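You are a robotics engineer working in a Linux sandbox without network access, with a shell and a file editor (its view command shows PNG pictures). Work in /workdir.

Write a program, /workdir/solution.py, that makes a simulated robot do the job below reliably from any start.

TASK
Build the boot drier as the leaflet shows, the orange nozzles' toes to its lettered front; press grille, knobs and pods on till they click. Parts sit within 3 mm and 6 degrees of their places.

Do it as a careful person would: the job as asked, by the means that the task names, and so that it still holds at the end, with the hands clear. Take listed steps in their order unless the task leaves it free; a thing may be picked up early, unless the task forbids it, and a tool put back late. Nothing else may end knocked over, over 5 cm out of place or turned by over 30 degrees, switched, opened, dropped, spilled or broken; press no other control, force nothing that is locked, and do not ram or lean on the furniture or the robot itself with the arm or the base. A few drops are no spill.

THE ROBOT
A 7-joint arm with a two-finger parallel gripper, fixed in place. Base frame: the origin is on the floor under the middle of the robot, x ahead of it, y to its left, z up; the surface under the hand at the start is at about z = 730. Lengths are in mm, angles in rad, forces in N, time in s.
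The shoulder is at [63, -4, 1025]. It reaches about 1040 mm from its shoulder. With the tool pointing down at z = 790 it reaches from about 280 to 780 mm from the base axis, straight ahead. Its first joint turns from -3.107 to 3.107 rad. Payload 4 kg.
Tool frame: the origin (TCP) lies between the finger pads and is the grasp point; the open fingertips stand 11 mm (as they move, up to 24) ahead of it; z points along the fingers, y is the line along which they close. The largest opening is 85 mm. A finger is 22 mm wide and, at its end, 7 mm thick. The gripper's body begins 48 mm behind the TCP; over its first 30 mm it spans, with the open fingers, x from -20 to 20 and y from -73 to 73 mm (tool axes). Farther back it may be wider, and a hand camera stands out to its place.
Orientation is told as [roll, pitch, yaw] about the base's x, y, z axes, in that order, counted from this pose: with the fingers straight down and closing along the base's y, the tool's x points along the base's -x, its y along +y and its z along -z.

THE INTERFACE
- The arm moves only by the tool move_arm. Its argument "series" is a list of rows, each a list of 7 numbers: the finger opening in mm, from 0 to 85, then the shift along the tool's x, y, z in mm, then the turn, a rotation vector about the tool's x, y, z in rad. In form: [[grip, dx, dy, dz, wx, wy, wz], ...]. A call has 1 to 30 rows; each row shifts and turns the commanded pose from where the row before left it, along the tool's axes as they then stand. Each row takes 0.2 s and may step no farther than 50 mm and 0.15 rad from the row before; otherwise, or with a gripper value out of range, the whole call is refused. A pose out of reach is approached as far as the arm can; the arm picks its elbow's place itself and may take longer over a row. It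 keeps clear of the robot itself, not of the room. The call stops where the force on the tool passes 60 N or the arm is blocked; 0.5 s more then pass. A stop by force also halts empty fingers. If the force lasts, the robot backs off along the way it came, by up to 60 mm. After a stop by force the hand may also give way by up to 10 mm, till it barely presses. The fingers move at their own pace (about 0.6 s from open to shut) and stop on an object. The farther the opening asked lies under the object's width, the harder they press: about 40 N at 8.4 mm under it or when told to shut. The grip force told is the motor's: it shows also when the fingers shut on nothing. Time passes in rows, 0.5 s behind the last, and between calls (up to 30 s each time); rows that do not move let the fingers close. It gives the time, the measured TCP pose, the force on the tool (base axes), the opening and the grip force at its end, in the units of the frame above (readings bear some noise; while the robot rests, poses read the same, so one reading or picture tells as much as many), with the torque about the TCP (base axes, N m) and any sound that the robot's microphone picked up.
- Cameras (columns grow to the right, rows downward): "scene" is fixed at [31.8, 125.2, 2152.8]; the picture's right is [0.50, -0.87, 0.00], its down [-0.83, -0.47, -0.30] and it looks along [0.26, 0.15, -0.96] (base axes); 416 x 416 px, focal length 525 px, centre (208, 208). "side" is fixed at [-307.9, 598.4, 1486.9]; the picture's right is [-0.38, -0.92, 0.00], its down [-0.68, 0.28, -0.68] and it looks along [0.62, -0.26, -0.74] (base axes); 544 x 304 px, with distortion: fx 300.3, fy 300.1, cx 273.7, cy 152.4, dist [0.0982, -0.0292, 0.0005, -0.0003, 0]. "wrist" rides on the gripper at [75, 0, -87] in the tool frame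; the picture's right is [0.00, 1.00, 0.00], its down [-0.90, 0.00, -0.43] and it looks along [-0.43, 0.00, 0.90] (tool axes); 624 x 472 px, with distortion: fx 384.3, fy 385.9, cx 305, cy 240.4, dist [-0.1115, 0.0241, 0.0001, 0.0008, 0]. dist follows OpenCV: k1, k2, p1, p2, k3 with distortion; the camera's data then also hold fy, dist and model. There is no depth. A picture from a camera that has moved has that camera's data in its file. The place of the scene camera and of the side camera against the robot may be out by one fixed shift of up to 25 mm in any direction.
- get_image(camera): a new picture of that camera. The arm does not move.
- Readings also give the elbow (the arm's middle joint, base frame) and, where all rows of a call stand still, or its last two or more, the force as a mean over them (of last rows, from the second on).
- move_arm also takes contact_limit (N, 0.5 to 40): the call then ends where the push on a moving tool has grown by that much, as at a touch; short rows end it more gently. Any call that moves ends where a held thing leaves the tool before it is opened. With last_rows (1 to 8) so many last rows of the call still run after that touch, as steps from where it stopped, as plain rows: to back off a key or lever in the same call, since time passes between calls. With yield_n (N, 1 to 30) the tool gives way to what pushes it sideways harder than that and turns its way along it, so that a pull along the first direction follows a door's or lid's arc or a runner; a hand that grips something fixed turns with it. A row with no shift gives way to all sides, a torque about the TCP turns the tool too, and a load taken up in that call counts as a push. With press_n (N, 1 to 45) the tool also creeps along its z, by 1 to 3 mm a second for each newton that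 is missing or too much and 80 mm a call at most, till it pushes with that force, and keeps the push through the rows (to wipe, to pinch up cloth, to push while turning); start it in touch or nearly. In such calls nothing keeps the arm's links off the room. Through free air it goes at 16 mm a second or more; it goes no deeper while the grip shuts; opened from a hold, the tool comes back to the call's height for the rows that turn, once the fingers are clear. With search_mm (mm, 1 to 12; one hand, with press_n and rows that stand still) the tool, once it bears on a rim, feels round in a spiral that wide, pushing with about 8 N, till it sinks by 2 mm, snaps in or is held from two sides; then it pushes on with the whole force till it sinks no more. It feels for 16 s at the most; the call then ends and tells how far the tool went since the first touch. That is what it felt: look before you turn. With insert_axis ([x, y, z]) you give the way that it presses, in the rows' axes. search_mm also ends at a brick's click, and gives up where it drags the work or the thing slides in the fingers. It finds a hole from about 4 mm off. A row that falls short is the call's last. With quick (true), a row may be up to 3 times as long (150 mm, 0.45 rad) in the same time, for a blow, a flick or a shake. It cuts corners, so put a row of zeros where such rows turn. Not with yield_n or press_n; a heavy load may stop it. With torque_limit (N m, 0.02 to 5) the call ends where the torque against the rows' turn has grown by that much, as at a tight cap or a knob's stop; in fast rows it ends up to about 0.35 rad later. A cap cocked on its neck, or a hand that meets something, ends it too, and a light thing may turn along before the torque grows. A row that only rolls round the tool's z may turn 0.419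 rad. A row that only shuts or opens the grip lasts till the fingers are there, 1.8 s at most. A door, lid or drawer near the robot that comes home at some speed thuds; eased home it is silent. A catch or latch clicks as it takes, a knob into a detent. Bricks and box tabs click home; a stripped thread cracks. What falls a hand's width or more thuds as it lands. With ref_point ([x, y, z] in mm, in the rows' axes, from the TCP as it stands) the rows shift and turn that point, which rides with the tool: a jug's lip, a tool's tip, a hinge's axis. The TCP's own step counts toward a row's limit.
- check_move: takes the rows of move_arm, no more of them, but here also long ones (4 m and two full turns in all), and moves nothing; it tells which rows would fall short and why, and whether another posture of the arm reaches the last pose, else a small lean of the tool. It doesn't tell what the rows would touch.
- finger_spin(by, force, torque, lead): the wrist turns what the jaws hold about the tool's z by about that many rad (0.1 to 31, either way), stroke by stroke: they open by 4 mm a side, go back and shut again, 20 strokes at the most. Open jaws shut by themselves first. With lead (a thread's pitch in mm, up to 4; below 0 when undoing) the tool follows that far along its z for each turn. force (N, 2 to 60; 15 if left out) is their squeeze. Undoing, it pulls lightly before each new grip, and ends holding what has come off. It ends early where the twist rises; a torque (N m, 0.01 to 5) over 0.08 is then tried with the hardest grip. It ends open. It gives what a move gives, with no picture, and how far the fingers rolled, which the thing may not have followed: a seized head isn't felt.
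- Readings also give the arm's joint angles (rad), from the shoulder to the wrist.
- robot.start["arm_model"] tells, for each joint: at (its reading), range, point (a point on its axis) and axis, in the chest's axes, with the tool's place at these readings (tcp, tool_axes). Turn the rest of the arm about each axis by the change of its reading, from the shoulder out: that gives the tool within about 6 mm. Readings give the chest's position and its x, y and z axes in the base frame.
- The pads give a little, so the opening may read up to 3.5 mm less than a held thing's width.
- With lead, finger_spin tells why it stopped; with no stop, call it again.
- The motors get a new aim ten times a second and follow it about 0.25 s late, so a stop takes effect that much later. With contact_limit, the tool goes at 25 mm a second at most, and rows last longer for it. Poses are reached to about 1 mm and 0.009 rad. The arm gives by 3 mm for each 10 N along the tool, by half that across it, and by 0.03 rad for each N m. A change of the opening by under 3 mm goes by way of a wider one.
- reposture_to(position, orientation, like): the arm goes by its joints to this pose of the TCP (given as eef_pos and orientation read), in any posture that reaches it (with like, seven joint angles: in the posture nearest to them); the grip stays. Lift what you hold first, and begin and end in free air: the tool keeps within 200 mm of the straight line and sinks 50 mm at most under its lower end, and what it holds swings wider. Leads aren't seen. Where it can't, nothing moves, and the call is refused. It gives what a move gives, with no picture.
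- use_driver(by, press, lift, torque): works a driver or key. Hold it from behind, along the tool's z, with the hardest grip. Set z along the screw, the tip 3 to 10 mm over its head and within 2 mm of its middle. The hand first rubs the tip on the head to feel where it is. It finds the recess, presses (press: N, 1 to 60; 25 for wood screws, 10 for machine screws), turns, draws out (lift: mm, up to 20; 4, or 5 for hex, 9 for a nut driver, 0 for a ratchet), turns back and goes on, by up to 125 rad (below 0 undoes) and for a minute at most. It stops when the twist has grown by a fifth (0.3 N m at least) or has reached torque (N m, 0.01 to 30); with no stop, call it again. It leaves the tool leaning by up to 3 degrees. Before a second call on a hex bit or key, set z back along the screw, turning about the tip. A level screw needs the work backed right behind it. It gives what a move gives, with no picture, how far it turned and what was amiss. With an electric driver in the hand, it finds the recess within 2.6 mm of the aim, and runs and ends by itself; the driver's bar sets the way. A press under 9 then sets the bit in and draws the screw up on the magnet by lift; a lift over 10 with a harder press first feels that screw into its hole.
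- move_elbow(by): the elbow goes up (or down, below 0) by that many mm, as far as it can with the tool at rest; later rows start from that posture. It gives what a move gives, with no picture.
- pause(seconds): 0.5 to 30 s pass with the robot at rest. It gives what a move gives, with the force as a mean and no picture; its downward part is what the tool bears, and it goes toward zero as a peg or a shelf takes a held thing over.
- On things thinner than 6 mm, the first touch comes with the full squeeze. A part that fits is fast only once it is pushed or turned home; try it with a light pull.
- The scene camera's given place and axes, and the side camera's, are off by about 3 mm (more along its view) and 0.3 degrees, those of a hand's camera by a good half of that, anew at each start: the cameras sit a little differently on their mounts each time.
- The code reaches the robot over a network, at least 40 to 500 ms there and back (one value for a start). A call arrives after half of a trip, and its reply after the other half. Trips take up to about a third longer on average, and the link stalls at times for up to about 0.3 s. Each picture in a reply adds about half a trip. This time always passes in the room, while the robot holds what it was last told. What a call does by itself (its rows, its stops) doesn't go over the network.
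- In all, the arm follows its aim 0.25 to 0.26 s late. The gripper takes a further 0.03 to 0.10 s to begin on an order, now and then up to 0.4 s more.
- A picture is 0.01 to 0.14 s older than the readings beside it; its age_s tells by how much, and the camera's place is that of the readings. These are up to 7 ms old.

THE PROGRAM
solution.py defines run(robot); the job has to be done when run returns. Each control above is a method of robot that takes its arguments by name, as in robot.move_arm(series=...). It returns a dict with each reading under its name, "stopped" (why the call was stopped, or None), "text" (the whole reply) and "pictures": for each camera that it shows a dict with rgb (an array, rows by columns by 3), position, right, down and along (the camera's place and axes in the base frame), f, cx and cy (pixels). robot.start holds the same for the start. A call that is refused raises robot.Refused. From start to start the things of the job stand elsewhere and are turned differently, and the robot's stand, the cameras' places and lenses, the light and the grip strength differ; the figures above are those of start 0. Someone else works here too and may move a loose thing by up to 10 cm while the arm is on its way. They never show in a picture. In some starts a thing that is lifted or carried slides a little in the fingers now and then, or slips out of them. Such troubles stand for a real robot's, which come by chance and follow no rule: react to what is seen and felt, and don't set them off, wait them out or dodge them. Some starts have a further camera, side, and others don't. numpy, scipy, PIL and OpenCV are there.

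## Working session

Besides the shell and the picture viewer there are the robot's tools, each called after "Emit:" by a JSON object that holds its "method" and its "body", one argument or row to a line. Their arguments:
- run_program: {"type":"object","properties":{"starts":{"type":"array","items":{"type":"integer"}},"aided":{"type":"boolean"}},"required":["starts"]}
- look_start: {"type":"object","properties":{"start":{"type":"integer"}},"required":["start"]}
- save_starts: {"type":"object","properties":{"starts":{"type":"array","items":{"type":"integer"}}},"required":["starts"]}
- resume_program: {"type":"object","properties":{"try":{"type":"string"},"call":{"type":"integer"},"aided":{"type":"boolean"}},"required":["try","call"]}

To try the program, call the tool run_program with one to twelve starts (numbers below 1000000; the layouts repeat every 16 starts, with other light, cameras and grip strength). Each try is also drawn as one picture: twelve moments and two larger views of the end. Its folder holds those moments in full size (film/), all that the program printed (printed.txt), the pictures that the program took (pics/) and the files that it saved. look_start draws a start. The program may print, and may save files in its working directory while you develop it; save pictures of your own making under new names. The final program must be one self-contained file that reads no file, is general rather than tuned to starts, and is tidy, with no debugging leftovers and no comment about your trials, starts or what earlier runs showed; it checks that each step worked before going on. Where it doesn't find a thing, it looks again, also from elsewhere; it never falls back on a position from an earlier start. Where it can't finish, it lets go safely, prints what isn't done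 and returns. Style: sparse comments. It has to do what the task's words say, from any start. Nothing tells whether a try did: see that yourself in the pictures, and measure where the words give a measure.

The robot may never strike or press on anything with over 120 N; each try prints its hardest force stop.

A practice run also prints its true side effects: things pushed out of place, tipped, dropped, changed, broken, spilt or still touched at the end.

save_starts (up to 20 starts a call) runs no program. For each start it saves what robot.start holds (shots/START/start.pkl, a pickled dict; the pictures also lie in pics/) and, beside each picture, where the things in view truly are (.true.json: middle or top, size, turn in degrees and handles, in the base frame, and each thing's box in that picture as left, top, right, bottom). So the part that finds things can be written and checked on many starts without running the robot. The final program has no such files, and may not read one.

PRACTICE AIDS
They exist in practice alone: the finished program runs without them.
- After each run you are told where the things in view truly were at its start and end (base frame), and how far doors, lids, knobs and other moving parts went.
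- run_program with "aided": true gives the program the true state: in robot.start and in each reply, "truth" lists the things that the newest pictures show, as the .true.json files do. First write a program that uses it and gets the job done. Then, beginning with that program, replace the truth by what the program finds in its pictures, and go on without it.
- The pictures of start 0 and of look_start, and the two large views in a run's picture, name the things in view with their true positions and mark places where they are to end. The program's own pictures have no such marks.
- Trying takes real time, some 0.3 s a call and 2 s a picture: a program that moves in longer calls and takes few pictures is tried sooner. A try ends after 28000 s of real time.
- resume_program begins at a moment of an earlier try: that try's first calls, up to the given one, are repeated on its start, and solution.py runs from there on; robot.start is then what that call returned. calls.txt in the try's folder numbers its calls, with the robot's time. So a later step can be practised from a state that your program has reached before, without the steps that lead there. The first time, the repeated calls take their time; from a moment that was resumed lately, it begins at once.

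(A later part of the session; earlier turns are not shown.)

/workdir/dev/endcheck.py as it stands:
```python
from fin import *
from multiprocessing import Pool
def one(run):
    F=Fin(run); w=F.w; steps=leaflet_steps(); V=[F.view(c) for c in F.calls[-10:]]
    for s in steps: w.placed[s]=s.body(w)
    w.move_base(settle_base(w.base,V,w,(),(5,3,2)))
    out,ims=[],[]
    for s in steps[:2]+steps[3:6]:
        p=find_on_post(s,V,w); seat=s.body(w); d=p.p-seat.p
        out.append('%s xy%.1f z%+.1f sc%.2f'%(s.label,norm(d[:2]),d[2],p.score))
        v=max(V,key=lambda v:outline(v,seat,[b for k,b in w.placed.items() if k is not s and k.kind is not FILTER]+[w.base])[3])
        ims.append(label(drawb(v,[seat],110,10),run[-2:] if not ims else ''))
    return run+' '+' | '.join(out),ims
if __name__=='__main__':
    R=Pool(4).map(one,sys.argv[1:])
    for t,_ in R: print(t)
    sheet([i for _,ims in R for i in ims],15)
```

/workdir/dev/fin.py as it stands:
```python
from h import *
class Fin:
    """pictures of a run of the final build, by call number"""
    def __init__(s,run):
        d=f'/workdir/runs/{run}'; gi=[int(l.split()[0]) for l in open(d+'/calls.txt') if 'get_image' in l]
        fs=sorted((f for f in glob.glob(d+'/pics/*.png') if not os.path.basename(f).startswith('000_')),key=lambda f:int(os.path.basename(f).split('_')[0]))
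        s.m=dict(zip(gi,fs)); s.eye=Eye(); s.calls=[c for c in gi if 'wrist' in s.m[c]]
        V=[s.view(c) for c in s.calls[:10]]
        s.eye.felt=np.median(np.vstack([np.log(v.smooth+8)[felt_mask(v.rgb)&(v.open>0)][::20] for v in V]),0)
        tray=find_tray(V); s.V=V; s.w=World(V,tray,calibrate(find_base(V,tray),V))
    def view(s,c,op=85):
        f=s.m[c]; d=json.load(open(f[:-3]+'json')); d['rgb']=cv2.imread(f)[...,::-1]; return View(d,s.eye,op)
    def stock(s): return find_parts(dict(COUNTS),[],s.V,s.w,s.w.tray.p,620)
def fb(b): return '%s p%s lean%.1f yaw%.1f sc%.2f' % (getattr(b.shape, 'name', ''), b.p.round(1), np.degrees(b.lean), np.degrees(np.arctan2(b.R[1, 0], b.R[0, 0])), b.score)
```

View /workdir/v/a.png

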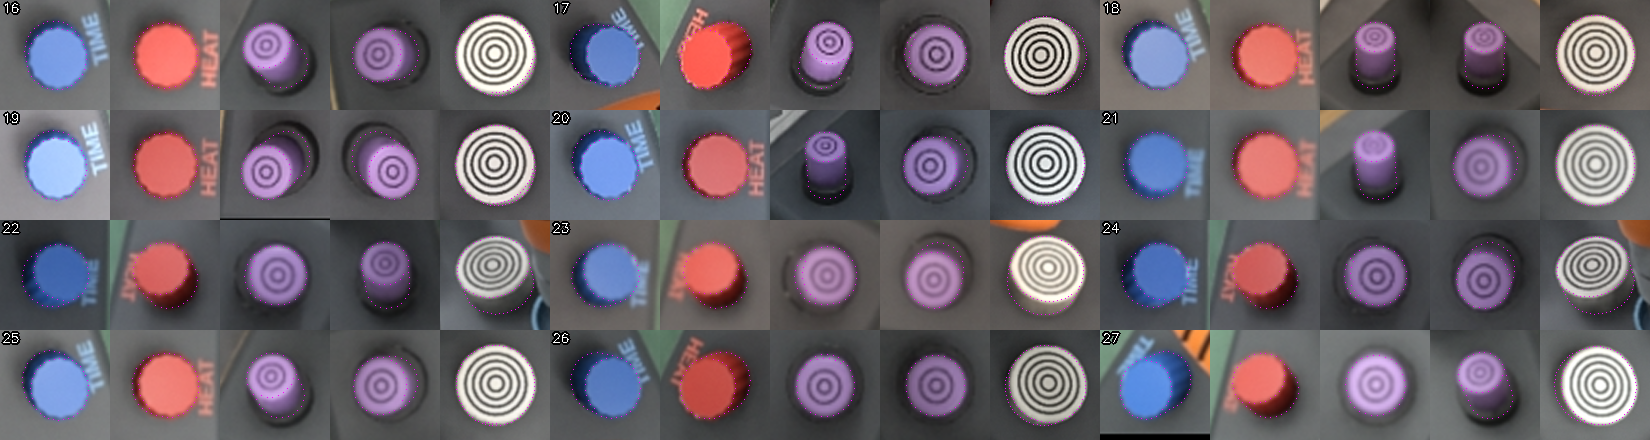

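View /workdir/runs/050_start120/film.png

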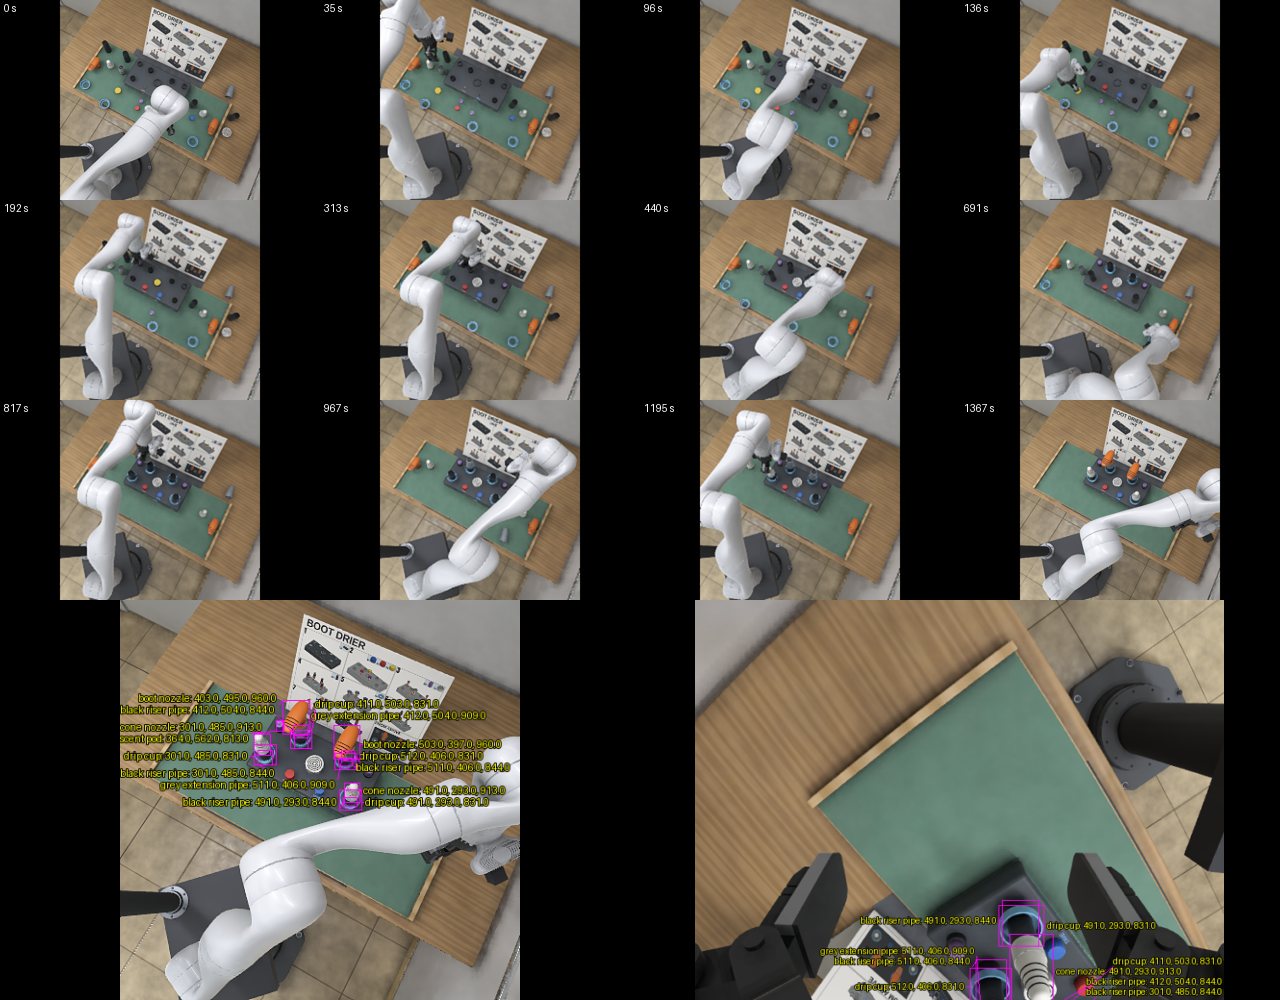

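Emit:
{"method": "run_program", "body": {
  "starts": [128,129,130,131,132,133,134,135,136,137,138,139]
}}

```text
start 128: the program ran to its end; ended at 1168 s after 716 calls; force stops 0; side effects: none; picture: runs/051_start128/film.png
truly, at the start (base frame, mm): black riser pipe middle [256.0, 576.0, 789.0], turned 63.0 degrees; drip cup middle [117.0, 449.0, 750.0], turned -45.0 degrees; black riser pipe middle [202.0, 408.0, 789.0], turned -126.0 degrees; drip cup middle [18.0, 548.0, 750.0], turned -45.0 degrees; grey extension pipe middle [249.0, 686.0, 779.0], turned -45.0 degrees; boot nozzle middle [103.0, 642.0, 775.0], turned -45.0 degrees; cone nozzle middle [190.0, 622.0, 783.0], turned -45.0 degrees; black riser pipe middle [663.0, 304.0, 789.0], turned -65.0 degrees; drip cup middle [403.0, 110.0, 750.0], turned -11.0 degrees; black riser pipe middle [762.0, 298.0, 777.0], turned -171.0 degrees; drip cup middle [532.0, 62.0, 750.0], turned -115.0 degrees; grey extension pipe middle [370.0, 291.0, 779.0], turned -100.0 degrees; boot nozzle middle [650.0, 96.0, 775.0], turned -45.0 degrees; cone nozzle middle [629.0, 183.0, 783.0], turned -45.0 degrees; air filter middle [175.0, 513.0, 751.0], turned -45.0 degrees; scent pod middle [260.0, 348.0, 758.0], turned -124.0 degrees
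truly, at the end (base frame, mm): black riser pipe middle [511.0, 405.0, 844.0], turned -122.0 degrees; drip cup middle [510.0, 405.0, 831.0], turned 112.0 degrees; black riser pipe middle [413.0, 504.0, 844.0], turned 106.0 degrees; drip cup middle [491.0, 293.0, 831.0], turned 88.0 degrees; grey extension pipe middle [511.0, 405.0, 909.0], turned 50.0 degrees; boot nozzle middle [502.0, 396.0, 960.0], turned -45.0 degrees; cone nozzle middle [491.0, 294.0, 913.0], turned 52.0 degrees; black riser pipe middle [300.0, 485.0, 844.0], turned 138.0 degrees; drip cup middle [413.0, 503.0, 831.0], turned 11.0 degrees; black riser pipe middle [491.0, 293.0, 844.0], turned -58.0 degrees; drip cup middle [300.0, 485.0, 831.0], turned 117.0 degrees; grey extension pipe middle [413.0, 504.0, 909.0], turned 117.0 degrees; boot nozzle middle [405.0, 495.0, 960.0], turned -45.0 degrees; cone nozzle middle [301.0, 484.0, 913.0], turned 158.0 degrees; air filter middle [428.0, 421.0, 806.0], turned 7.0 degrees; scent pod middle [364.0, 562.0, 813.0], turned 131.0 degrees
right extension: the extension is not where it was
right boot: it slipped out of the fingers
right boot: stopped in row 1: the held thing left the tool; the commanded pose is now the measured one
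The boot drier is built.

start 129: the program ran to its end; ended at 939 s after 600 calls; force stops 0; side effects: none; picture: runs/051_start129/film.png
truly, at the start (base frame, mm): black riser pipe middle [199.0, 661.0, 789.0], turned 50.0 degrees; drip cup middle [97.0, 455.0, 750.0], turned -63.0 degrees; black riser pipe middle [129.0, 806.0, 789.0], turned -45.0 degrees; drip cup middle [-53.0, 619.0, 750.0], turned -45.0 degrees; grey extension pipe middle [178.0, 757.0, 779.0], turned -45.0 degrees; boot nozzle middle [32.0, 713.0, 775.0], turned -45.0 degrees; cone nozzle middle [120.0, 692.0, 783.0], turned -45.0 degrees; black riser pipe middle [334.0, 308.0, 789.0], turned 133.0 degrees; drip cup middle [402.0, 134.0, 750.0], turned 64.0 degrees; black riser pipe middle [751.0, 315.0, 777.0], turned -180.0 degrees; drip cup middle [569.0, 26.0, 738.0], turned 178.0 degrees; grey extension pipe middle [607.0, 327.0, 779.0], turned 0.0 degrees; boot nozzle middle [582.0, 148.0, 775.0], turned 47.0 degrees; cone nozzle middle [494.0, 296.0, 783.0], turned -35.0 degrees; air filter middle [10.0, 471.0, 747.0], turned -23.0 degrees; scent pod middle [194.0, 445.0, 758.0], turned -40.0 degrees
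truly, at the end (base frame, mm): black riser pipe middle [440.0, 476.0, 844.0], turned -122.0 degrees; drip cup middle [341.0, 576.0, 831.0], turned 88.0 degrees; black riser pipe middle [230.0, 555.0, 844.0], turned -157.0 degrees; drip cup middle [229.0, 555.0, 831.0], turned 127.0 degrees; grey extension pipe middle [441.0, 476.0, 909.0], turned -72.0 degrees; boot nozzle middle [333.0, 567.0, 960.0], turned -44.0 degrees; cone nozzle middle [420.0, 365.0, 913.0], turned 82.0 degrees; black riser pipe middle [342.0, 575.0, 844.0], turned 17.0 degrees; drip cup middle [440.0, 476.0, 831.0], turned -65.0 degrees; black riser pipe middle [421.0, 365.0, 844.0], turned -67.0 degrees; drip cup middle [421.0, 365.0, 831.0], turned -23.0 degrees; grey extension pipe middle [342.0, 576.0, 909.0], turned -127.0 degrees; boot nozzle middle [431.0, 468.0, 960.0], turned -48.0 degrees; cone nozzle middle [230.0, 555.0, 913.0], turned -160.0 degrees; air filter middle [357.0, 492.0, 806.0], turned -174.0 degrees; scent pod middle [293.0, 633.0, 813.0], turned -160.0 degrees
right extension: the extension is not where it was
The boot drier is built.

start 130: the program ran to its end; ended at 1118 s after 643 calls; force stops 0; side effects: none; picture: runs/051_start130/film.png
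truly, at the start (base frame, mm): black riser pipe middle [290.0, 573.0, 789.0], turned -40.0 degrees; drip cup middle [176.0, 342.0, 750.0], turned 161.0 degrees; black riser pipe middle [235.0, 700.0, 789.0], turned -45.0 degrees; drip cup middle [53.0, 513.0, 750.0], turned -45.0 degrees; grey extension pipe middle [276.0, 390.0, 779.0], turned 138.0 degrees; boot nozzle middle [138.0, 607.0, 775.0], turned -45.0 degrees; cone nozzle middle [226.0, 586.0, 783.0], turned -45.0 degrees; black riser pipe middle [530.0, 86.0, 789.0], turned 115.0 degrees; drip cup middle [648.0, -95.0, 738.0], turned 127.0 degrees; black riser pipe middle [504.0, 6.0, 789.0], turned -170.0 degrees; drip cup middle [561.0, 164.0, 750.0], turned -140.0 degrees; grey extension pipe middle [452.0, 100.0, 779.0], turned 98.0 degrees; boot nozzle middle [714.0, 160.0, 775.0], turned -49.0 degrees; cone nozzle middle [634.0, 203.0, 783.0], turned -173.0 degrees; air filter middle [266.0, 305.0, 751.0], turned 106.0 degrees; scent pod middle [146.0, 407.0, 758.0], turned 136.0 degrees
truly, at the end (base frame, mm): black riser pipe middle [448.0, 468.0, 844.0], turned 148.0 degrees; drip cup middle [547.0, 370.0, 831.0], turned -25.0 degrees; black riser pipe middle [527.0, 259.0, 844.0], turned 8.0 degrees; drip cup middle [337.0, 449.0, 831.0], turned 157.0 degrees; grey extension pipe middle [448.0, 468.0, 909.0], turned -125.0 degrees; boot nozzle middle [540.0, 361.0, 960.0], turned -45.0 degrees; cone nozzle middle [526.0, 259.0, 913.0], turned 67.0 degrees; black riser pipe middle [547.0, 370.0, 844.0], turned -28.0 degrees; drip cup middle [527.0, 259.0, 831.0], turned -60.0 degrees; black riser pipe middle [336.0, 449.0, 844.0], turned -87.0 degrees; drip cup middle [448.0, 468.0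, 831.0], turned -177.0 degrees; grey extension pipe middle [548.0, 370.0, 909.0], turned 162.0 degrees; boot nozzle middle [439.0, 460.0, 960.0], turned -45.0 degrees; cone nozzle middle [337.0, 449.0, 913.0], turned 59.0 degrees; air filter middle [463.0, 385.0, 806.0], turned 98.0 degrees; scent pod middle [605.0, 322.0, 813.0], turned -58.0 degrees
right extension: the fingers missed the extension
The boot drier is built.

start 131: the program ran to its end; ended at 1234 s after 671 calls; force stops 0; side effects: none; picture: runs/051_start131/film.png
truly, at the start (base frame, mm): black riser pipe middle [590.0, 242.0, 789.0], turned -22.0 degrees; drip cup middle [350.0, 235.0, 750.0], turned -90.0 degrees; black riser pipe middle [611.0, 379.0, 789.0], turned -90.0 degrees; drip cup middle [350.0, 375.0, 750.0], turned -90.0 degrees; grey extension pipe middle [405.0, 75.0, 779.0], turned 110.0 degrees; boot nozzle middle [477.0, 382.0, 775.0], turned -90.0 degrees; cone nozzle middle [524.0, 305.0, 783.0], turned -90.0 degrees; black riser pipe middle [655.0, -266.0, 789.0], turned -122.0 degrees; drip cup middle [323.0, -17.0, 750.0], turned 93.0 degrees; black riser pipe middle [308.0, -313.0, 789.0], turned -103.0 degrees; drip cup middle [350.0, -385.0, 750.0], turned -90.0 degrees; grey extension pipe middle [722.0, -371.0, 749.0], turned 93.0 degrees; boot nozzle middle [493.0, -460.0, 763.0], turned 145.0 degrees; cone nozzle middle [533.0, -310.0, 783.0], turned -33.0 degrees; air filter middle [337.0, 61.0, 751.0], turned -4.0 degrees; scent pod middle [289.0, 92.0, 746.0], turned -131.0 degrees
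truly, at the end (base frame, mm): black riser pipe middle [598.0, 65.0, 844.0], turned -135.0 degrees; drip cup middle [598.0, -75.0, 831.0], turned 45.0 degrees; black riser pipe middle [505.0, 130.0, 844.0], turned 53.0 degrees; drip cup middle [506.0, -139.0, 831.0], turned 38.0 degrees; grey extension pipe middle [598.0, 65.0, 909.0], turned -123.0 degrees; boot nozzle middle [587.0, 66.0, 960.0], turned -90.0 degrees; cone nozzle middle [505.0, -139.0, 913.0], turned 22.0 degrees; black riser pipe middle [598.0, -75.0, 844.0], turned -85.0 degrees; drip cup middle [598.0, 65.0, 831.0], turned -20.0 degrees; black riser pipe middle [505.0, -139.0, 844.0], turned 130.0 degrees; drip cup middle [506.0, 130.0, 831.0], turned 143.0 degrees; grey extension pipe middle [598.0, -76.0, 909.0], turned -38.0 degrees; boot nozzle middle [586.0, -75.0, 960.0], turned -91.0 degrees; cone nozzle middle [506.0, 130.0, 913.0], turned -172.0 degrees; air filter middle [551.0, -5.0, 806.0], turned 11.0 degrees; scent pod middle [605.0, 140.0, 813.0], turned 89.0 degrees
The boot drier is built.

start 132: the program ran to its end; ended at 993 s after 631 calls; force stops 0; side effects: none; picture: runs/051_start132/film.png
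truly, at the start (base frame, mm): black riser pipe middle [334.0, 672.0, 789.0], turned -45.0 degrees; drip cup middle [230.0, 450.0, 750.0], turned -144.0 degrees; black riser pipe middle [235.0, 771.0, 789.0], turned -45.0 degrees; drip cup middle [53.0, 583.0, 750.0], turned -45.0 degrees; grey extension pipe middle [284.0, 721.0, 779.0], turned -45.0 degrees; boot nozzle middle [138.0, 678.0, 775.0], turned -45.0 degrees; cone nozzle middle [226.0, 657.0, 783.0], turned -45.0 degrees; black riser pipe middle [531.0, 148.0, 789.0], turned 138.0 degrees; drip cup middle [444.0, 263.0, 750.0], turned 41.0 degrees; black riser pipe middle [558.0, 224.0, 789.0], turned 161.0 degrees; drip cup middle [559.0, 73.0, 750.0], turned 77.0 degrees; grey extension pipe middle [670.0, 202.0, 779.0], turned -64.0 degrees; boot nozzle middle [685.0, 131.0, 775.0], turned -45.0 degrees; cone nozzle middle [622.0, 260.0, 783.0], turned 162.0 degrees; air filter middle [337.0, 379.0, 751.0], turned 22.0 degrees; scent pod middle [168.0, 419.0, 758.0], turned -162.0 degrees
truly, at the end (base frame, mm): black riser pipe middle [547.0, 440.0, 844.0], turned 35.0 degrees; drip cup middle [547.0, 441.0, 831.0], turned -178.0 degrees; black riser pipe middle [527.0, 329.0, 844.0], turned -6.0 degrees; drip cup middle [527.0, 329.0, 831.0], turned 82.0 degrees; grey extension pipe middle [448.0, 539.0, 909.0], turned -175.0 degrees; boot nozzle middle [538.0, 432.0, 960.0], turned -45.0 degrees; cone nozzle middle [527.0, 329.0, 913.0], turned 68.0 degrees; black riser pipe middle [336.0, 520.0, 844.0], turned 8.0 degrees; drip cup middle [448.0, 540.0, 831.0], turned 79.0 degrees; black riser pipe middle [447.0, 539.0, 844.0], turned 49.0 degrees; drip cup middle [337.0, 520.0, 831.0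], turned -66.0 degrees; grey extension pipe middle [547.0, 440.0, 909.0], turned 153.0 degrees; boot nozzle middle [439.0, 531.0, 960.0], turned -45.0 degrees; cone nozzle middle [337.0, 520.0, 913.0], turned 35.0 degrees; air filter middle [463.0, 457.0, 806.0], turned 121.0 degrees; scent pod middle [399.0, 597.0, 813.0], turned -166.0 degrees
front left riser: it is on, but some other part has been moved
rear right cup: it slipped out of the fingers
The boot drier is built.

start 133: the program ran to its end; ended at 1129 s after 623 calls; force stops 0; side effects: none; picture: runs/051_start133/film.png
truly, at the start (base frame, mm): black riser pipe middle [542.0, 184.0, 789.0], turned 167.0 degrees; drip cup middle [254.0, 164.0, 750.0], turned 143.0 degrees; black riser pipe middle [561.0, 329.0, 789.0], turned -90.0 degrees; drip cup middle [269.0, 23.0, 750.0], turned -62.0 degrees; grey extension pipe middle [561.0, 259.0, 779.0], turned -90.0 degrees; boot nozzle middle [427.0, 332.0, 775.0], turned -90.0 degrees; cone nozzle middle [474.0, 255.0, 783.0], turned -90.0 degrees; black riser pipe middle [575.0, -415.0, 789.0], turned -76.0 degrees; drip cup middle [373.0, -531.0, 738.0], turned 150.0 degrees; black riser pipe middle [549.0, -522.0, 777.0], turned -68.0 degrees; drip cup middle [335.0, -224.0, 750.0], turned -104.0 degrees; grey extension pipe middle [344.0, -365.0, 779.0], turned -126.0 degrees; boot nozzle middle [468.0, -448.0, 775.0], turned 163.0 degrees; cone nozzle middle [474.0, -365.0, 783.0], turned -90.0 degrees; air filter middle [360.0, 76.0, 751.0], turned 89.0 degrees; scent pod middle [450.0, 193.0, 758.0], turned 103.0 degrees
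truly, at the end (base frame, mm): black riser pipe middle [548.0, 15.0, 844.0], turned 129.0 degrees; drip cup middle [455.0, -189.0, 831.0], turned 165.0 degrees; black riser pipe middle [455.0, 80.0, 844.0], turned 52.0 degrees; drip cup middle [548.0, -124.0, 831.0], turned 50.0 degrees; grey extension pipe middle [548.0, 16.0, 909.0], turned 37.0 degrees; boot nozzle middle [536.0, 16.0, 960.0], turned -90.0 degrees; cone nozzle middle [455.0, -189.0, 913.0], turned 23.0 degrees; black riser pipe middle [548.0, -124.0, 844.0], turned 174.0 degrees; drip cup middle [455.0, 80.0, 831.0], turned 158.0 degrees; black riser pipe middle [455.0, -189.0, 844.0], turned -76.0 degrees; drip cup middle [548.0, 15.0, 831.0], turned 83.0 degrees; grey extension pipe middle [548.0, -125.0, 909.0], turned 138.0 degrees; boot nozzle middle [535.0, -125.0, 960.0], turned -90.0 degrees; cone nozzle middle [455.0, 79.0, 913.0], turned 127.0 degrees; air filter middle [500.0, -55.0, 806.0], turned 127.0 degrees; scent pod middle [555.0, 90.0, 813.0], turned -69.0 degrees
The boot drier is built.

start 134: the program ran to its end; ended at 988 s after 593 calls; force stops 0; side effects: none; picture: runs/051_start134/film.png
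truly, at the start (base frame, mm): black riser pipe middle [334.0, 601.0, 789.0], turned -45.0 degrees; drip cup middle [188.0, 412.0, 750.0], turned -158.0 degrees; black riser pipe middle [235.0, 700.0, 789.0], turned -45.0 degrees; drip cup middle [53.0, 513.0, 750.0], turned -45.0 degrees; grey extension pipe middle [266.0, 527.0, 779.0], turned 37.0 degrees; boot nozzle middle [138.0, 607.0, 775.0], turned -45.0 degrees; cone nozzle middle [226.0, 586.0, 783.0], turned -45.0 degrees; black riser pipe middle [757.0, 137.0, 789.0], turned -21.0 degrees; drip cup middle [337.0, 212.0, 750.0], turned -164.0 degrees; black riser pipe middle [503.0, 100.0, 789.0], turned -57.0 degrees; drip cup middle [561.0, 62.0, 750.0], turned 140.0 degrees; grey extension pipe middle [846.0, 107.0, 767.0], turned -6.0 degrees; boot nozzle middle [747.0, 27.0, 763.0], turned -124.0 degrees; cone nozzle middle [689.0, 111.0, 783.0], turned -94.0 degrees; air filter middle [231.0, 477.0, 751.0], turned 83.0 degrees; scent pod middle [252.0, 360.0, 758.0], turned 50.0 degrees
truly, at the end (base frame, mm): black riser pipe middle [448.0, 468.0, 844.0], turned 112.0 degrees; drip cup middle [546.0, 370.0, 831.0], turned 44.0 degrees; black riser pipe middle [526.0, 258.0, 844.0], turned 23.0 degrees; drip cup middle [526.0, 259.0, 831.0], turned 83.0 degrees; grey extension pipe middle [448.0, 469.0, 909.0], turned -121.0 degrees; boot nozzle middle [439.0, 461.0, 960.0], turned -45.0 degrees; cone nozzle middle [336.0, 448.0, 913.0], turned 112.0 degrees; black riser pipe middle [336.0, 448.0, 844.0], turned -179.0 degrees; drip cup middle [447.0, 468.0, 831.0], turned 52.0 degrees; black riser pipe middle [546.0, 370.0, 844.0], turned -155.0 degrees; drip cup middle [336.0, 448.0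, 831.0], turned 12.0 degrees; grey extension pipe middle [546.0, 370.0, 909.0], turned 144.0 degrees; boot nozzle middle [537.0, 361.0, 960.0], turned -45.0 degrees; cone nozzle middle [526.0, 258.0, 913.0], turned 78.0 degrees; air filter middle [463.0, 386.0, 806.0], turned 112.0 degrees; scent pod middle [399.0, 527.0, 813.0], turned -78.0 degrees
rear left cup: the fingers missed the cup
The boot drier is built.

start 135: the program ran to its end; ended at 1150 s after 662 calls; force stops 0; side effects: none; picture: runs/051_start135/film.png
truly, at the start (base frame, mm): black riser pipe middle [204.0, 443.0, 789.0], turned 120.0 degrees; drip cup middle [264.0, 368.0, 750.0], turned -140.0 degrees; black riser pipe middle [301.0, 650.0, 789.0], turned 34.0 degrees; drip cup middle [53.0, 583.0, 750.0], turned -45.0 degrees; grey extension pipe middle [284.0, 721.0, 779.0], turned -45.0 degrees; boot nozzle middle [138.0, 678.0, 775.0], turned -45.0 degrees; cone nozzle middle [226.0, 657.0, 783.0], turned -45.0 degrees; black riser pipe middle [472.0, 158.0, 789.0], turned -128.0 degrees; drip cup middle [357.0, 285.0, 750.0], turned 11.0 degrees; black riser pipe middle [826.0, 154.0, 777.0], turned -42.0 degrees; drip cup middle [570.0, 154.0, 750.0], turned -51.0 degrees; grey extension pipe middle [851.0, 317.0, 749.0], turned -45.0 degrees; boot nozzle middle [740.0, 80.0, 763.0], turned -89.0 degrees; cone nozzle middle [646.0, 219.0, 783.0], turned 120.0 degrees; air filter middle [199.0, 523.0, 751.0], turned 138.0 degrees; scent pod middle [275.0, 607.0, 758.0], turned -45.0 degrees
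truly, at the end (base frame, mm): black riser pipe middle [546.0, 441.0, 844.0], turned -53.0 degrees; drip cup middle [547.0, 441.0, 831.0], turned 33.0 degrees; black riser pipe middle [448.0, 540.0, 844.0], turned -154.0 degrees; drip cup middle [527.0, 329.0, 831.0], turned 82.0 degrees; grey extension pipe middle [449.0, 540.0, 909.0], turned -173.0 degrees; boot nozzle middle [441.0, 531.0, 960.0], turned -45.0 degrees; cone nozzle middle [527.0, 329.0, 913.0], turned 68.0 degrees; black riser pipe middle [336.0, 519.0, 844.0], turned 90.0 degrees; drip cup middle [449.0, 539.0, 831.0], turned -176.0 degrees; black riser pipe middle [527.0, 329.0, 844.0], turned 55.0 degrees; drip cup middle [337.0, 519.0, 831.0], turned 167.0 degrees; grey extension pipe middle [546.0, 441.0, 909.0], turned -114.0 degrees; boot nozzle middle [537.0, 432.0, 960.0], turned -45.0 degrees; cone nozzle middle [336.0, 519.0, 913.0], turned -38.0 degrees; air filter middle [463.0, 457.0, 806.0], turned 41.0 degrees; scent pod middle [605.0, 392.0, 813.0], turned 23.0 degrees
filter: the fingers missed the filter
The boot drier is built.

start 136: the program ran to its end; ended at 1168 s after 653 calls; force stops 0; side effects: none; picture: runs/051_start136/film.png
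truly, at the start (base frame, mm): black riser pipe middle [298.0, 636.0, 789.0], turned -45.0 degrees; drip cup middle [103.0, 400.0, 750.0], turned 114.0 degrees; black riser pipe middle [199.0, 735.0, 789.0], turned -45.0 degrees; drip cup middle [18.0, 548.0, 750.0], turned -45.0 degrees; grey extension pipe middle [252.0, 565.0, 779.0], turned -35.0 degrees; boot nozzle middle [103.0, 642.0, 775.0], turned -45.0 degrees; cone nozzle middle [190.0, 622.0, 783.0], turned -45.0 degrees; black riser pipe middle [590.0, 247.0, 789.0], turned 122.0 degrees; drip cup middle [334.0, 195.0, 750.0], turned -135.0 degrees; black riser pipe middle [785.0, 115.0, 777.0], turned 101.0 degrees; drip cup middle [524.0, 52.0, 750.0], turned 90.0 degrees; grey extension pipe middle [833.0, 262.0, 748.0], turned 142.0 degrees; boot nozzle middle [650.0, 96.0, 775.0], turned -45.0 degrees; cone nozzle middle [629.0, 183.0, 783.0], turned -45.0 degrees; air filter middle [196.0, 456.0, 751.0], turned 140.0 degrees; scent pod middle [311.0, 352.0, 758.0], turned -114.0 degrees
truly, at the end (base frame, mm): black riser pipe middle [511.0, 406.0, 844.0], turned 158.0 degrees; drip cup middle [512.0, 406.0, 831.0], turned -58.0 degrees; black riser pipe middle [301.0, 484.0, 844.0], turned 173.0 degrees; drip cup middle [491.0, 292.0, 831.0], turned 82.0 degrees; grey extension pipe middle [412.0, 504.0, 909.0], turned 107.0 degrees; boot nozzle middle [503.0, 396.0, 960.0], turned -45.0 degrees; cone nozzle middle [301.0, 483.0, 913.0], turned 98.0 degrees; black riser pipe middle [412.0, 505.0, 844.0], turned 28.0 degrees; drip cup middle [413.0, 505.0, 831.0], turned 5.0 degrees; black riser pipe middle [491.0, 293.0, 844.0], turned -162.0 degrees; drip cup middle [301.0, 483.0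, 831.0], turned -22.0 degrees; grey extension pipe middle [511.0, 405.0, 909.0], turned -67.0 degrees; boot nozzle middle [404.0, 495.0, 960.0], turned -45.0 degrees; cone nozzle middle [491.0, 293.0, 913.0], turned 113.0 degrees; air filter middle [428.0, 420.0, 806.0], turned -152.0 degrees; scent pod middle [364.0, 562.0, 813.0], turned 126.0 degrees
The boot drier is built.

start 137: the program ran to its end; ended at 1002 s after 554 calls; force stops 0; side effects: none; picture: runs/051_start137/film.png
truly, at the start (base frame, mm): black riser pipe middle [168.0, 482.0, 789.0], turned 41.0 degrees; drip cup middle [226.0, 627.0, 750.0], turned 146.0 degrees; black riser pipe middle [164.0, 771.0, 789.0], turned -45.0 degrees; drip cup middle [-18.0, 583.0, 750.0], turned -45.0 degrees; grey extension pipe middle [214.0, 721.0, 779.0], turned -45.0 degrees; boot nozzle middle [68.0, 678.0, 775.0], turned -45.0 degrees; cone nozzle middle [155.0, 657.0, 783.0], turned -45.0 degrees; black riser pipe middle [726.0, 268.0, 789.0], turned -100.0 degrees; drip cup middle [248.0, 322.0, 750.0], turned 69.0 degrees; black riser pipe middle [513.0, 66.0, 789.0], turned 123.0 degrees; drip cup middle [742.0, 138.0, 738.0], turned -9.0 degrees; grey extension pipe middle [690.0, 351.0, 767.0], turned -6.0 degrees; boot nozzle middle [614.0, 131.0, 775.0], turned -45.0 degrees; cone nozzle middle [592.0, 227.0, 783.0], turned 166.0 degrees; air filter middle [140.0, 549.0, 751.0], turned -45.0 degrees; scent pod middle [214.0, 418.0, 758.0], turned -42.0 degrees
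truly, at the end (base frame, mm): black riser pipe middle [377.0, 540.0, 844.0], turned -132.0 degrees; drip cup middle [476.0, 440.0, 831.0], turned -26.0 degrees; black riser pipe middle [266.0, 520.0, 844.0], turned -157.0 degrees; drip cup middle [265.0, 520.0, 831.0], turned 127.0 degrees; grey extension pipe middle [476.0, 440.0, 909.0], turned 38.0 degrees; boot nozzle middle [467.0, 431.0, 960.0], turned -45.0 degrees; cone nozzle middle [456.0, 329.0, 913.0], turned 39.0 degrees; black riser pipe middle [476.0, 441.0, 844.0], turned -3.0 degrees; drip cup middle [378.0, 540.0, 831.0], turned -145.0 degrees; black riser pipe middle [456.0, 329.0, 844.0], turned -51.0 degrees; drip cup middle [456.0, 330.0, 831.0], turned 163.0 degrees; grey extension pipe middle [378.0, 540.0, 909.0], turned -109.0 degrees; boot nozzle middle [370.0, 532.0, 960.0], turned -45.0 degrees; cone nozzle middle [265.0, 519.0, 913.0], turned 20.0 degrees; air filter middle [393.0, 456.0, 806.0], turned -30.0 degrees; scent pod middle [329.0, 597.0, 813.0], turned 168.0 degrees
The boot drier is built.

start 138: the program ran to its end; ended at 1194 s after 705 calls; force stops 0; side effects: none; picture: runs/051_start138/film.png
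truly, at the start (base frame, mm): black riser pipe middle [333.0, 261.0, 789.0], turned 178.0 degrees; drip cup middle [330.0, 121.0, 750.0], turned -60.0 degrees; black riser pipe middle [611.0, 479.0, 789.0], turned -90.0 degrees; drip cup middle [350.0, 475.0, 750.0], turned -90.0 degrees; grey extension pipe middle [611.0, 409.0, 779.0], turned -90.0 degrees; boot nozzle middle [477.0, 482.0, 775.0], turned -90.0 degrees; cone nozzle middle [524.0, 405.0, 783.0], turned -90.0 degrees; black riser pipe middle [731.0, -168.0, 748.0], turned 86.0 degrees; drip cup middle [388.0, -376.0, 738.0], turned 99.0 degrees; black riser pipe middle [408.0, -155.0, 789.0], turned 14.0 degrees; drip cup middle [315.0, -77.0, 750.0], turned -81.0 degrees; grey extension pipe middle [472.0, -436.0, 749.0], turned 174.0 degrees; boot nozzle middle [489.0, -279.0, 775.0], turned 83.0 degrees; cone nozzle middle [524.0, -215.0, 783.0], turned -90.0 degrees; air filter middle [544.0, 339.0, 751.0], turned 166.0 degrees; scent pod middle [411.0, 254.0, 758.0], turned -35.0 degrees
truly, at the end (base frame, mm): black riser pipe middle [599.0, 165.0, 844.0], turned 58.0 degrees; drip cup middle [599.0, 165.0, 831.0], turned 157.0 degrees; black riser pipe middle [505.0, 230.0, 844.0], turned 158.0 degrees; drip cup middle [505.0, 231.0, 831.0], turned 83.0 degrees; grey extension pipe middle [599.0, 165.0, 909.0], turned 75.0 degrees; boot nozzle middle [585.0, 26.0, 960.0], turned -90.0 degrees; cone nozzle middle [506.0, -39.0, 913.0], turned 23.0 degrees; black riser pipe middle [505.0, -39.0, 844.0], turned 27.0 degrees; drip cup middle [506.0, -39.0, 831.0], turned -89.0 degrees; black riser pipe middle [598.0, 26.0, 844.0], turned -143.0 degrees; drip cup middle [598.0, 25.0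, 831.0], turned 47.0 degrees; grey extension pipe middle [598.0, 26.0, 909.0], turned 96.0 degrees; boot nozzle middle [587.0, 166.0, 960.0], turned -90.0 degrees; cone nozzle middle [505.0, 230.0, 913.0], turned 128.0 degrees; air filter middle [550.0, 95.0, 806.0], turned -164.0 degrees; scent pod middle [605.0, 240.0, 813.0], turned -155.0 degrees
The boot drier is built.

start 139: the program ran to its end; ended at 1051 s after 600 calls; force stops 0; side effects: none; picture: runs/051_start139/film.png
truly, at the start (base frame, mm): black riser pipe middle [474.0, 360.0, 789.0], turned 85.0 degrees; drip cup middle [350.0, 27.0, 750.0], turned -159.0 degrees; black riser pipe middle [611.0, 499.0, 789.0], turned -90.0 degrees; drip cup middle [350.0, 495.0, 750.0], turned -90.0 degrees; grey extension pipe middle [611.0, 429.0, 779.0], turned -90.0 degrees; boot nozzle middle [477.0, 502.0, 775.0], turned -90.0 degrees; cone nozzle middle [524.0, 425.0, 783.0], turned -90.0 degrees; black riser pipe middle [604.0, -362.0, 777.0], turned 12.0 degrees; drip cup middle [609.0, -240.0, 750.0], turned -17.0 degrees; black riser pipe middle [469.0, -363.0, 777.0], turned -21.0 degrees; drip cup middle [378.0, -211.0, 750.0], turned -22.0 degrees; grey extension pipe middle [665.0, -363.0, 767.0], turned 165.0 degrees; boot nozzle middle [477.0, -271.0, 775.0], turned -90.0 degrees; cone nozzle middle [524.0, -195.0, 783.0], turned -90.0 degrees; air filter middle [352.0, 250.0, 751.0], turned 27.0 degrees; scent pod middle [556.0, 335.0, 758.0], turned 25.0 degrees
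truly, at the end (base frame, mm): black riser pipe middle [598.0, 185.0, 844.0], turned -30.0 degrees; drip cup middle [598.0, 185.0, 831.0], turned 74.0 degrees; black riser pipe middle [598.0, 46.0, 844.0], turned -22.0 degrees; drip cup middle [504.0, -20.0, 831.0], turned 38.0 degrees; grey extension pipe middle [598.0, 185.0, 909.0], turned 90.0 degrees; boot nozzle middle [586.0, 46.0, 960.0], turned -90.0 degrees; cone nozzle middle [504.0, -19.0, 913.0], turned 51.0 degrees; black riser pipe middle [505.0, 250.0, 844.0], turned -101.0 degrees; drip cup middle [599.0, 46.0, 831.0], turned -129.0 degrees; black riser pipe middle [505.0, -20.0, 844.0], turned -177.0 degrees; drip cup middle [505.0, 249.0, 831.0], turned -105.0 degrees; grey extension pipe middle [598.0, 46.0, 909.0], turned 68.0 degrees; boot nozzle middle [586.0, 184.0, 960.0], turned -90.0 degrees; cone nozzle middle [505.0, 249.0, 913.0], turned 142.0 degrees; air filter middle [550.0, 115.0, 806.0], turned 20.0 degrees; scent pod middle [605.0, 260.0, 813.0], turned -125.0 degrees
right pod: it slipped out of the fingers
The boot drier is built.
```

```bash
cd /workdir; cd dev && python endcheck.py $(cd ../runs; ls -d 051_*); cd ..; cmp solution.py dev/final_049.py && echo same; ls runs/051_start128; head -c 1500 runs/051_start128/calls.txt
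```

```text
051_start128 blue knob xy0.5 z-0.8 sc0.92 | red knob xy0.1 z-0.6 sc1.00 | left pod xy0.2 z-1.3 sc1.00 | right pod xy1.0 z-0.8 sc1.00 | grille xy0.2 z+0.3 sc0.95
051_start129 blue knob xy0.6 z-0.7 sc0.82 | red knob xy0.6 z-0.8 sc1.00 | left pod xy0.4 z-0.8 sc1.00 | right pod xy0.5 z-0.7 sc1.00 | grille xy0.3 z+0.4 sc0.87
051_start130 blue knob xy0.0 z-0.6 sc0.83 | red knob xy0.3 z-0.6 sc1.00 | left pod xy0.5 z-1.2 sc1.00 | right pod xy0.7 z-0.8 sc1.00 | grille xy0.5 z+0.7 sc0.84
051_start131 blue knob xy0.4 z-0.5 sc0.79 | red knob xy0.5 z+1.5 sc0.70 | left pod xy0.5 z-1.0 sc1.00 | right pod xy0.5 z-0.8 sc1.00 | grille xy0.5 z+0.2 sc0.93
051_start132 blue knob xy0.5 z-0.7 sc0.79 | red knob xy0.4 z-0.5 sc0.99 | left pod xy0.4 z-0.8 sc0.83 | right pod xy0.6 z-0.9 sc0.82 | grille xy0.2 z+0.7 sc0.78
051_start133 blue knob xy0.3 z-0.8 sc0.80 | red knob xy0.3 z+0.1 sc0.54 | left pod xy0.4 z-1.3 sc0.93 | right pod xy0.2 z-1.0 sc1.00 | grille xy0.3 z+0.6 sc0.60
051_start134 blue knob xy0.5 z-0.7 sc0.95 | red knob xy0.6 z-0.6 sc1.00 | left pod xy0.4 z-0.7 sc1.00 | right pod xy0.4 z-0.9 sc1.00 | grille xy0.3 z+0.5 sc0.90
051_start135 blue knob xy0.2 z-0.9 sc0.71 | red knob xy0.4 z-0.8 sc0.99 | left pod xy0.2 z-0.8 sc0.87 | right pod xy0.7 z-0.7 sc0.81 | grille xy0.2 z+0.2 sc0.86
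051_start136 blue knob xy0.6 z-1.0 sc0.82 | red knob xy0.5 z-1.0 sc1.00 | left pod xy0.2 z-1.4 sc1.00 | right pod xy0.6 z-1.3 sc1.00 | grille xy0.3 z-0.0 sc0.85
051_start137 blue knob xy0.4 z-0.9 sc0.76 | red knob xy0.2 z-0.8 sc1.00 | left pod xy0.4 z-0.5 sc1.00 | right pod xy0.2 z-0.9 sc0.99 | grille xy0.2 z+0.3 sc0.90
051_start138 blue knob xy0.4 z-0.9 sc0.61 | red knob xy0.4 z-0.5 sc1.00 | left pod xy0.7 z-0.7 sc1.00 | right pod xy0.1 z-0.9 sc1.00 | grille xy0.5 z+0.6 sc0.73
051_start139 blue knob xy0.4 z-1.3 sc0.67 | red knob xy0.4 z-0.7 sc1.00 | left pod xy0.3 z-0.6 sc1.00 | right pod xy0.8 z-0.9 sc1.00 | grille xy0.4 z+0.3 sc0.73
same
calls.txt
film
film.png
pics
printed.txt
solution.py
1 0.1 s get_image
2 3.8 s move_arm
3 4.9 s pause
4 5.0 s get_image
5 7.1 s move_arm
6 8.2 s pause
7 8.3 s get_image
8 10.4 s move_arm
9 11.5 s pause
10 11.6 s get_image
11 13.7 s move_arm
12 14.8 s pause
13 14.9 s get_image
14 17.0 s move_arm
15 18.1 s pause
16 18.3 s get_image
17 24.7 s move_arm
18 25.9 s pause
19 26.1 s get_image
20 28.2 s move_arm
21 29.4 s pause
22 29.5 s get_image
23 31.6 s move_arm
24 32.7 s pause
25 32.8 s get_image
26 34.9 s move_arm
27 36.0 s pause
28 36.1 s get_image
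29 38.3 s move_arm
30 39.4 s pause
31 39.5 s get_image
32 53.3 s move_arm
33 54.4 s pause
34 54.5 s get_image
35 55.7 s move_arm
36 59.7 s move_arm
37 60.9 s move_arm
38 61.9 s move_arm
39 63.4 s move_arm
40 64.5 s pause
41 64.6 s get_image
42 66.8 s move_arm
43 70.6 s move_arm
44 71.8 s pause
45 71.9 s get_image
46 73.2 s move_arm
47 74.1 s move_arm
48 74.9 s move_arm
49 77.0 s move_arm
50 78.2 s move_arm
51 79.7 s move_arm
52 80.8 s pause
53 80.9 s get_image
54 84.9 s move_arm
55 86.0 s pause
56 86.2 s get_image
57 91.2 s move_arm
58 92.3 s pause
59 92.4 s get_image
60 99.2 s move_arm
61 104.2 s move_arm
62 105.3 s pause
63 105.5 s get_image
64 113.2 s move_arm
65 119.2 s move_arm
66 120.3 s pause
67 120.5 s get_image
68 121.6 s move_arm
69 126.4 s move_arm
70 127.7 s move_arm
71 128.7 s move_arm
72 129.9 s move_arm
73 131.0 s pause
74 131.1 s get_image
75 133.2 s move_arm
76 140.1 s move_arm
77 143.3 s move_arm
78 144.4 s pause
79 144.5 s get_image
80 146.2 s move_arm
81 147.0 s move
```

```bash
cd /workdir; head -40 solution.py; grep -n "#" solution.py; grep -n "print(" solution.py
```

```text
"""Builds the boot drier: surveys the table with the wrist camera, then picks, fits and checks each part."""
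import collections
import contextlib
import copy
import functools
import itertools

import cv2
import numpy as np
from scipy import ndimage
from scipy.spatial.transform import Rotation

X, Y, Z = np.eye(3)
TAU = 2 * np.pi


def turn(vector):
    return Rotation.from_rotvec(vector).as_matrix()


def rotvec(R):
    return Rotation.from_matrix(R).as_rotvec()


def norm(v):
    return np.linalg.norm(v, axis=-1)


def cross(a, b):
    return a[..., [1, 2, 0]] * b[..., [2, 0, 1]] - a[..., [2, 0, 1]] * b[..., [1, 2, 0]]


def angle(a, b):
    return np.arctan2(norm(cross(a, b)), (a * b).sum(-1))


def wrap(a):
    return (a + np.pi) % TAU - np.pi


49:# ---------------------------------------------------------------- shapes
142:# The base's frame: origin on its top in the middle of the filter ring, the lettered front toward -y.
146:# Studs as (radius, height, radius of the top, bore, place).
205:# ---------------------------------------------------------------- the hand
210:# The light strips on the sides of the fully open fingers.
247:# ---------------------------------------------------------------- pictures
249:# Hues as (log R/G, log B/G) against the tray's felt; neutral things differ by their log brightness against it.
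540:# ---------------------------------------------------------------- finding things
648:    for gap, low in ((0, -90), (62, 235)):  # higher up, fittings may stand out from a wall
841:            if everywhere:  # a part makes no blob on a floor of its own colour
915:        return hold  # it was hidden, so there is nothing to compare
937:# ---------------------------------------------------------------- moving
1169:# ---------------------------------------------------------------- planning
1238:    if kind.round and kind.height < 76:  # by its two ends, also off its axis
1290:        if cost < np.inf:  # the camera should see the part, before and in the grip
1523:# ---------------------------------------------------------------- the job
1571:    # ---- looking
1723:    # ---- handling
1843:        shift[:2] *= max(0.4, 1 - 0.6 / (norm(shift[:2]) + 1e-6))  # a small error is mostly the arm's scatter
1850:            slack = 0 if kind.clicks else 4  # loose fits may sink home by themselves
1977:                print(f'{slot.label if slot else "last look"}: {trouble}')
1987:                print('withdrawing:', trouble)
1996:            print('Stopped:', trouble)
1998:    print(f'Not done: {left}.' if left else 'The boot drier is built.')
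```

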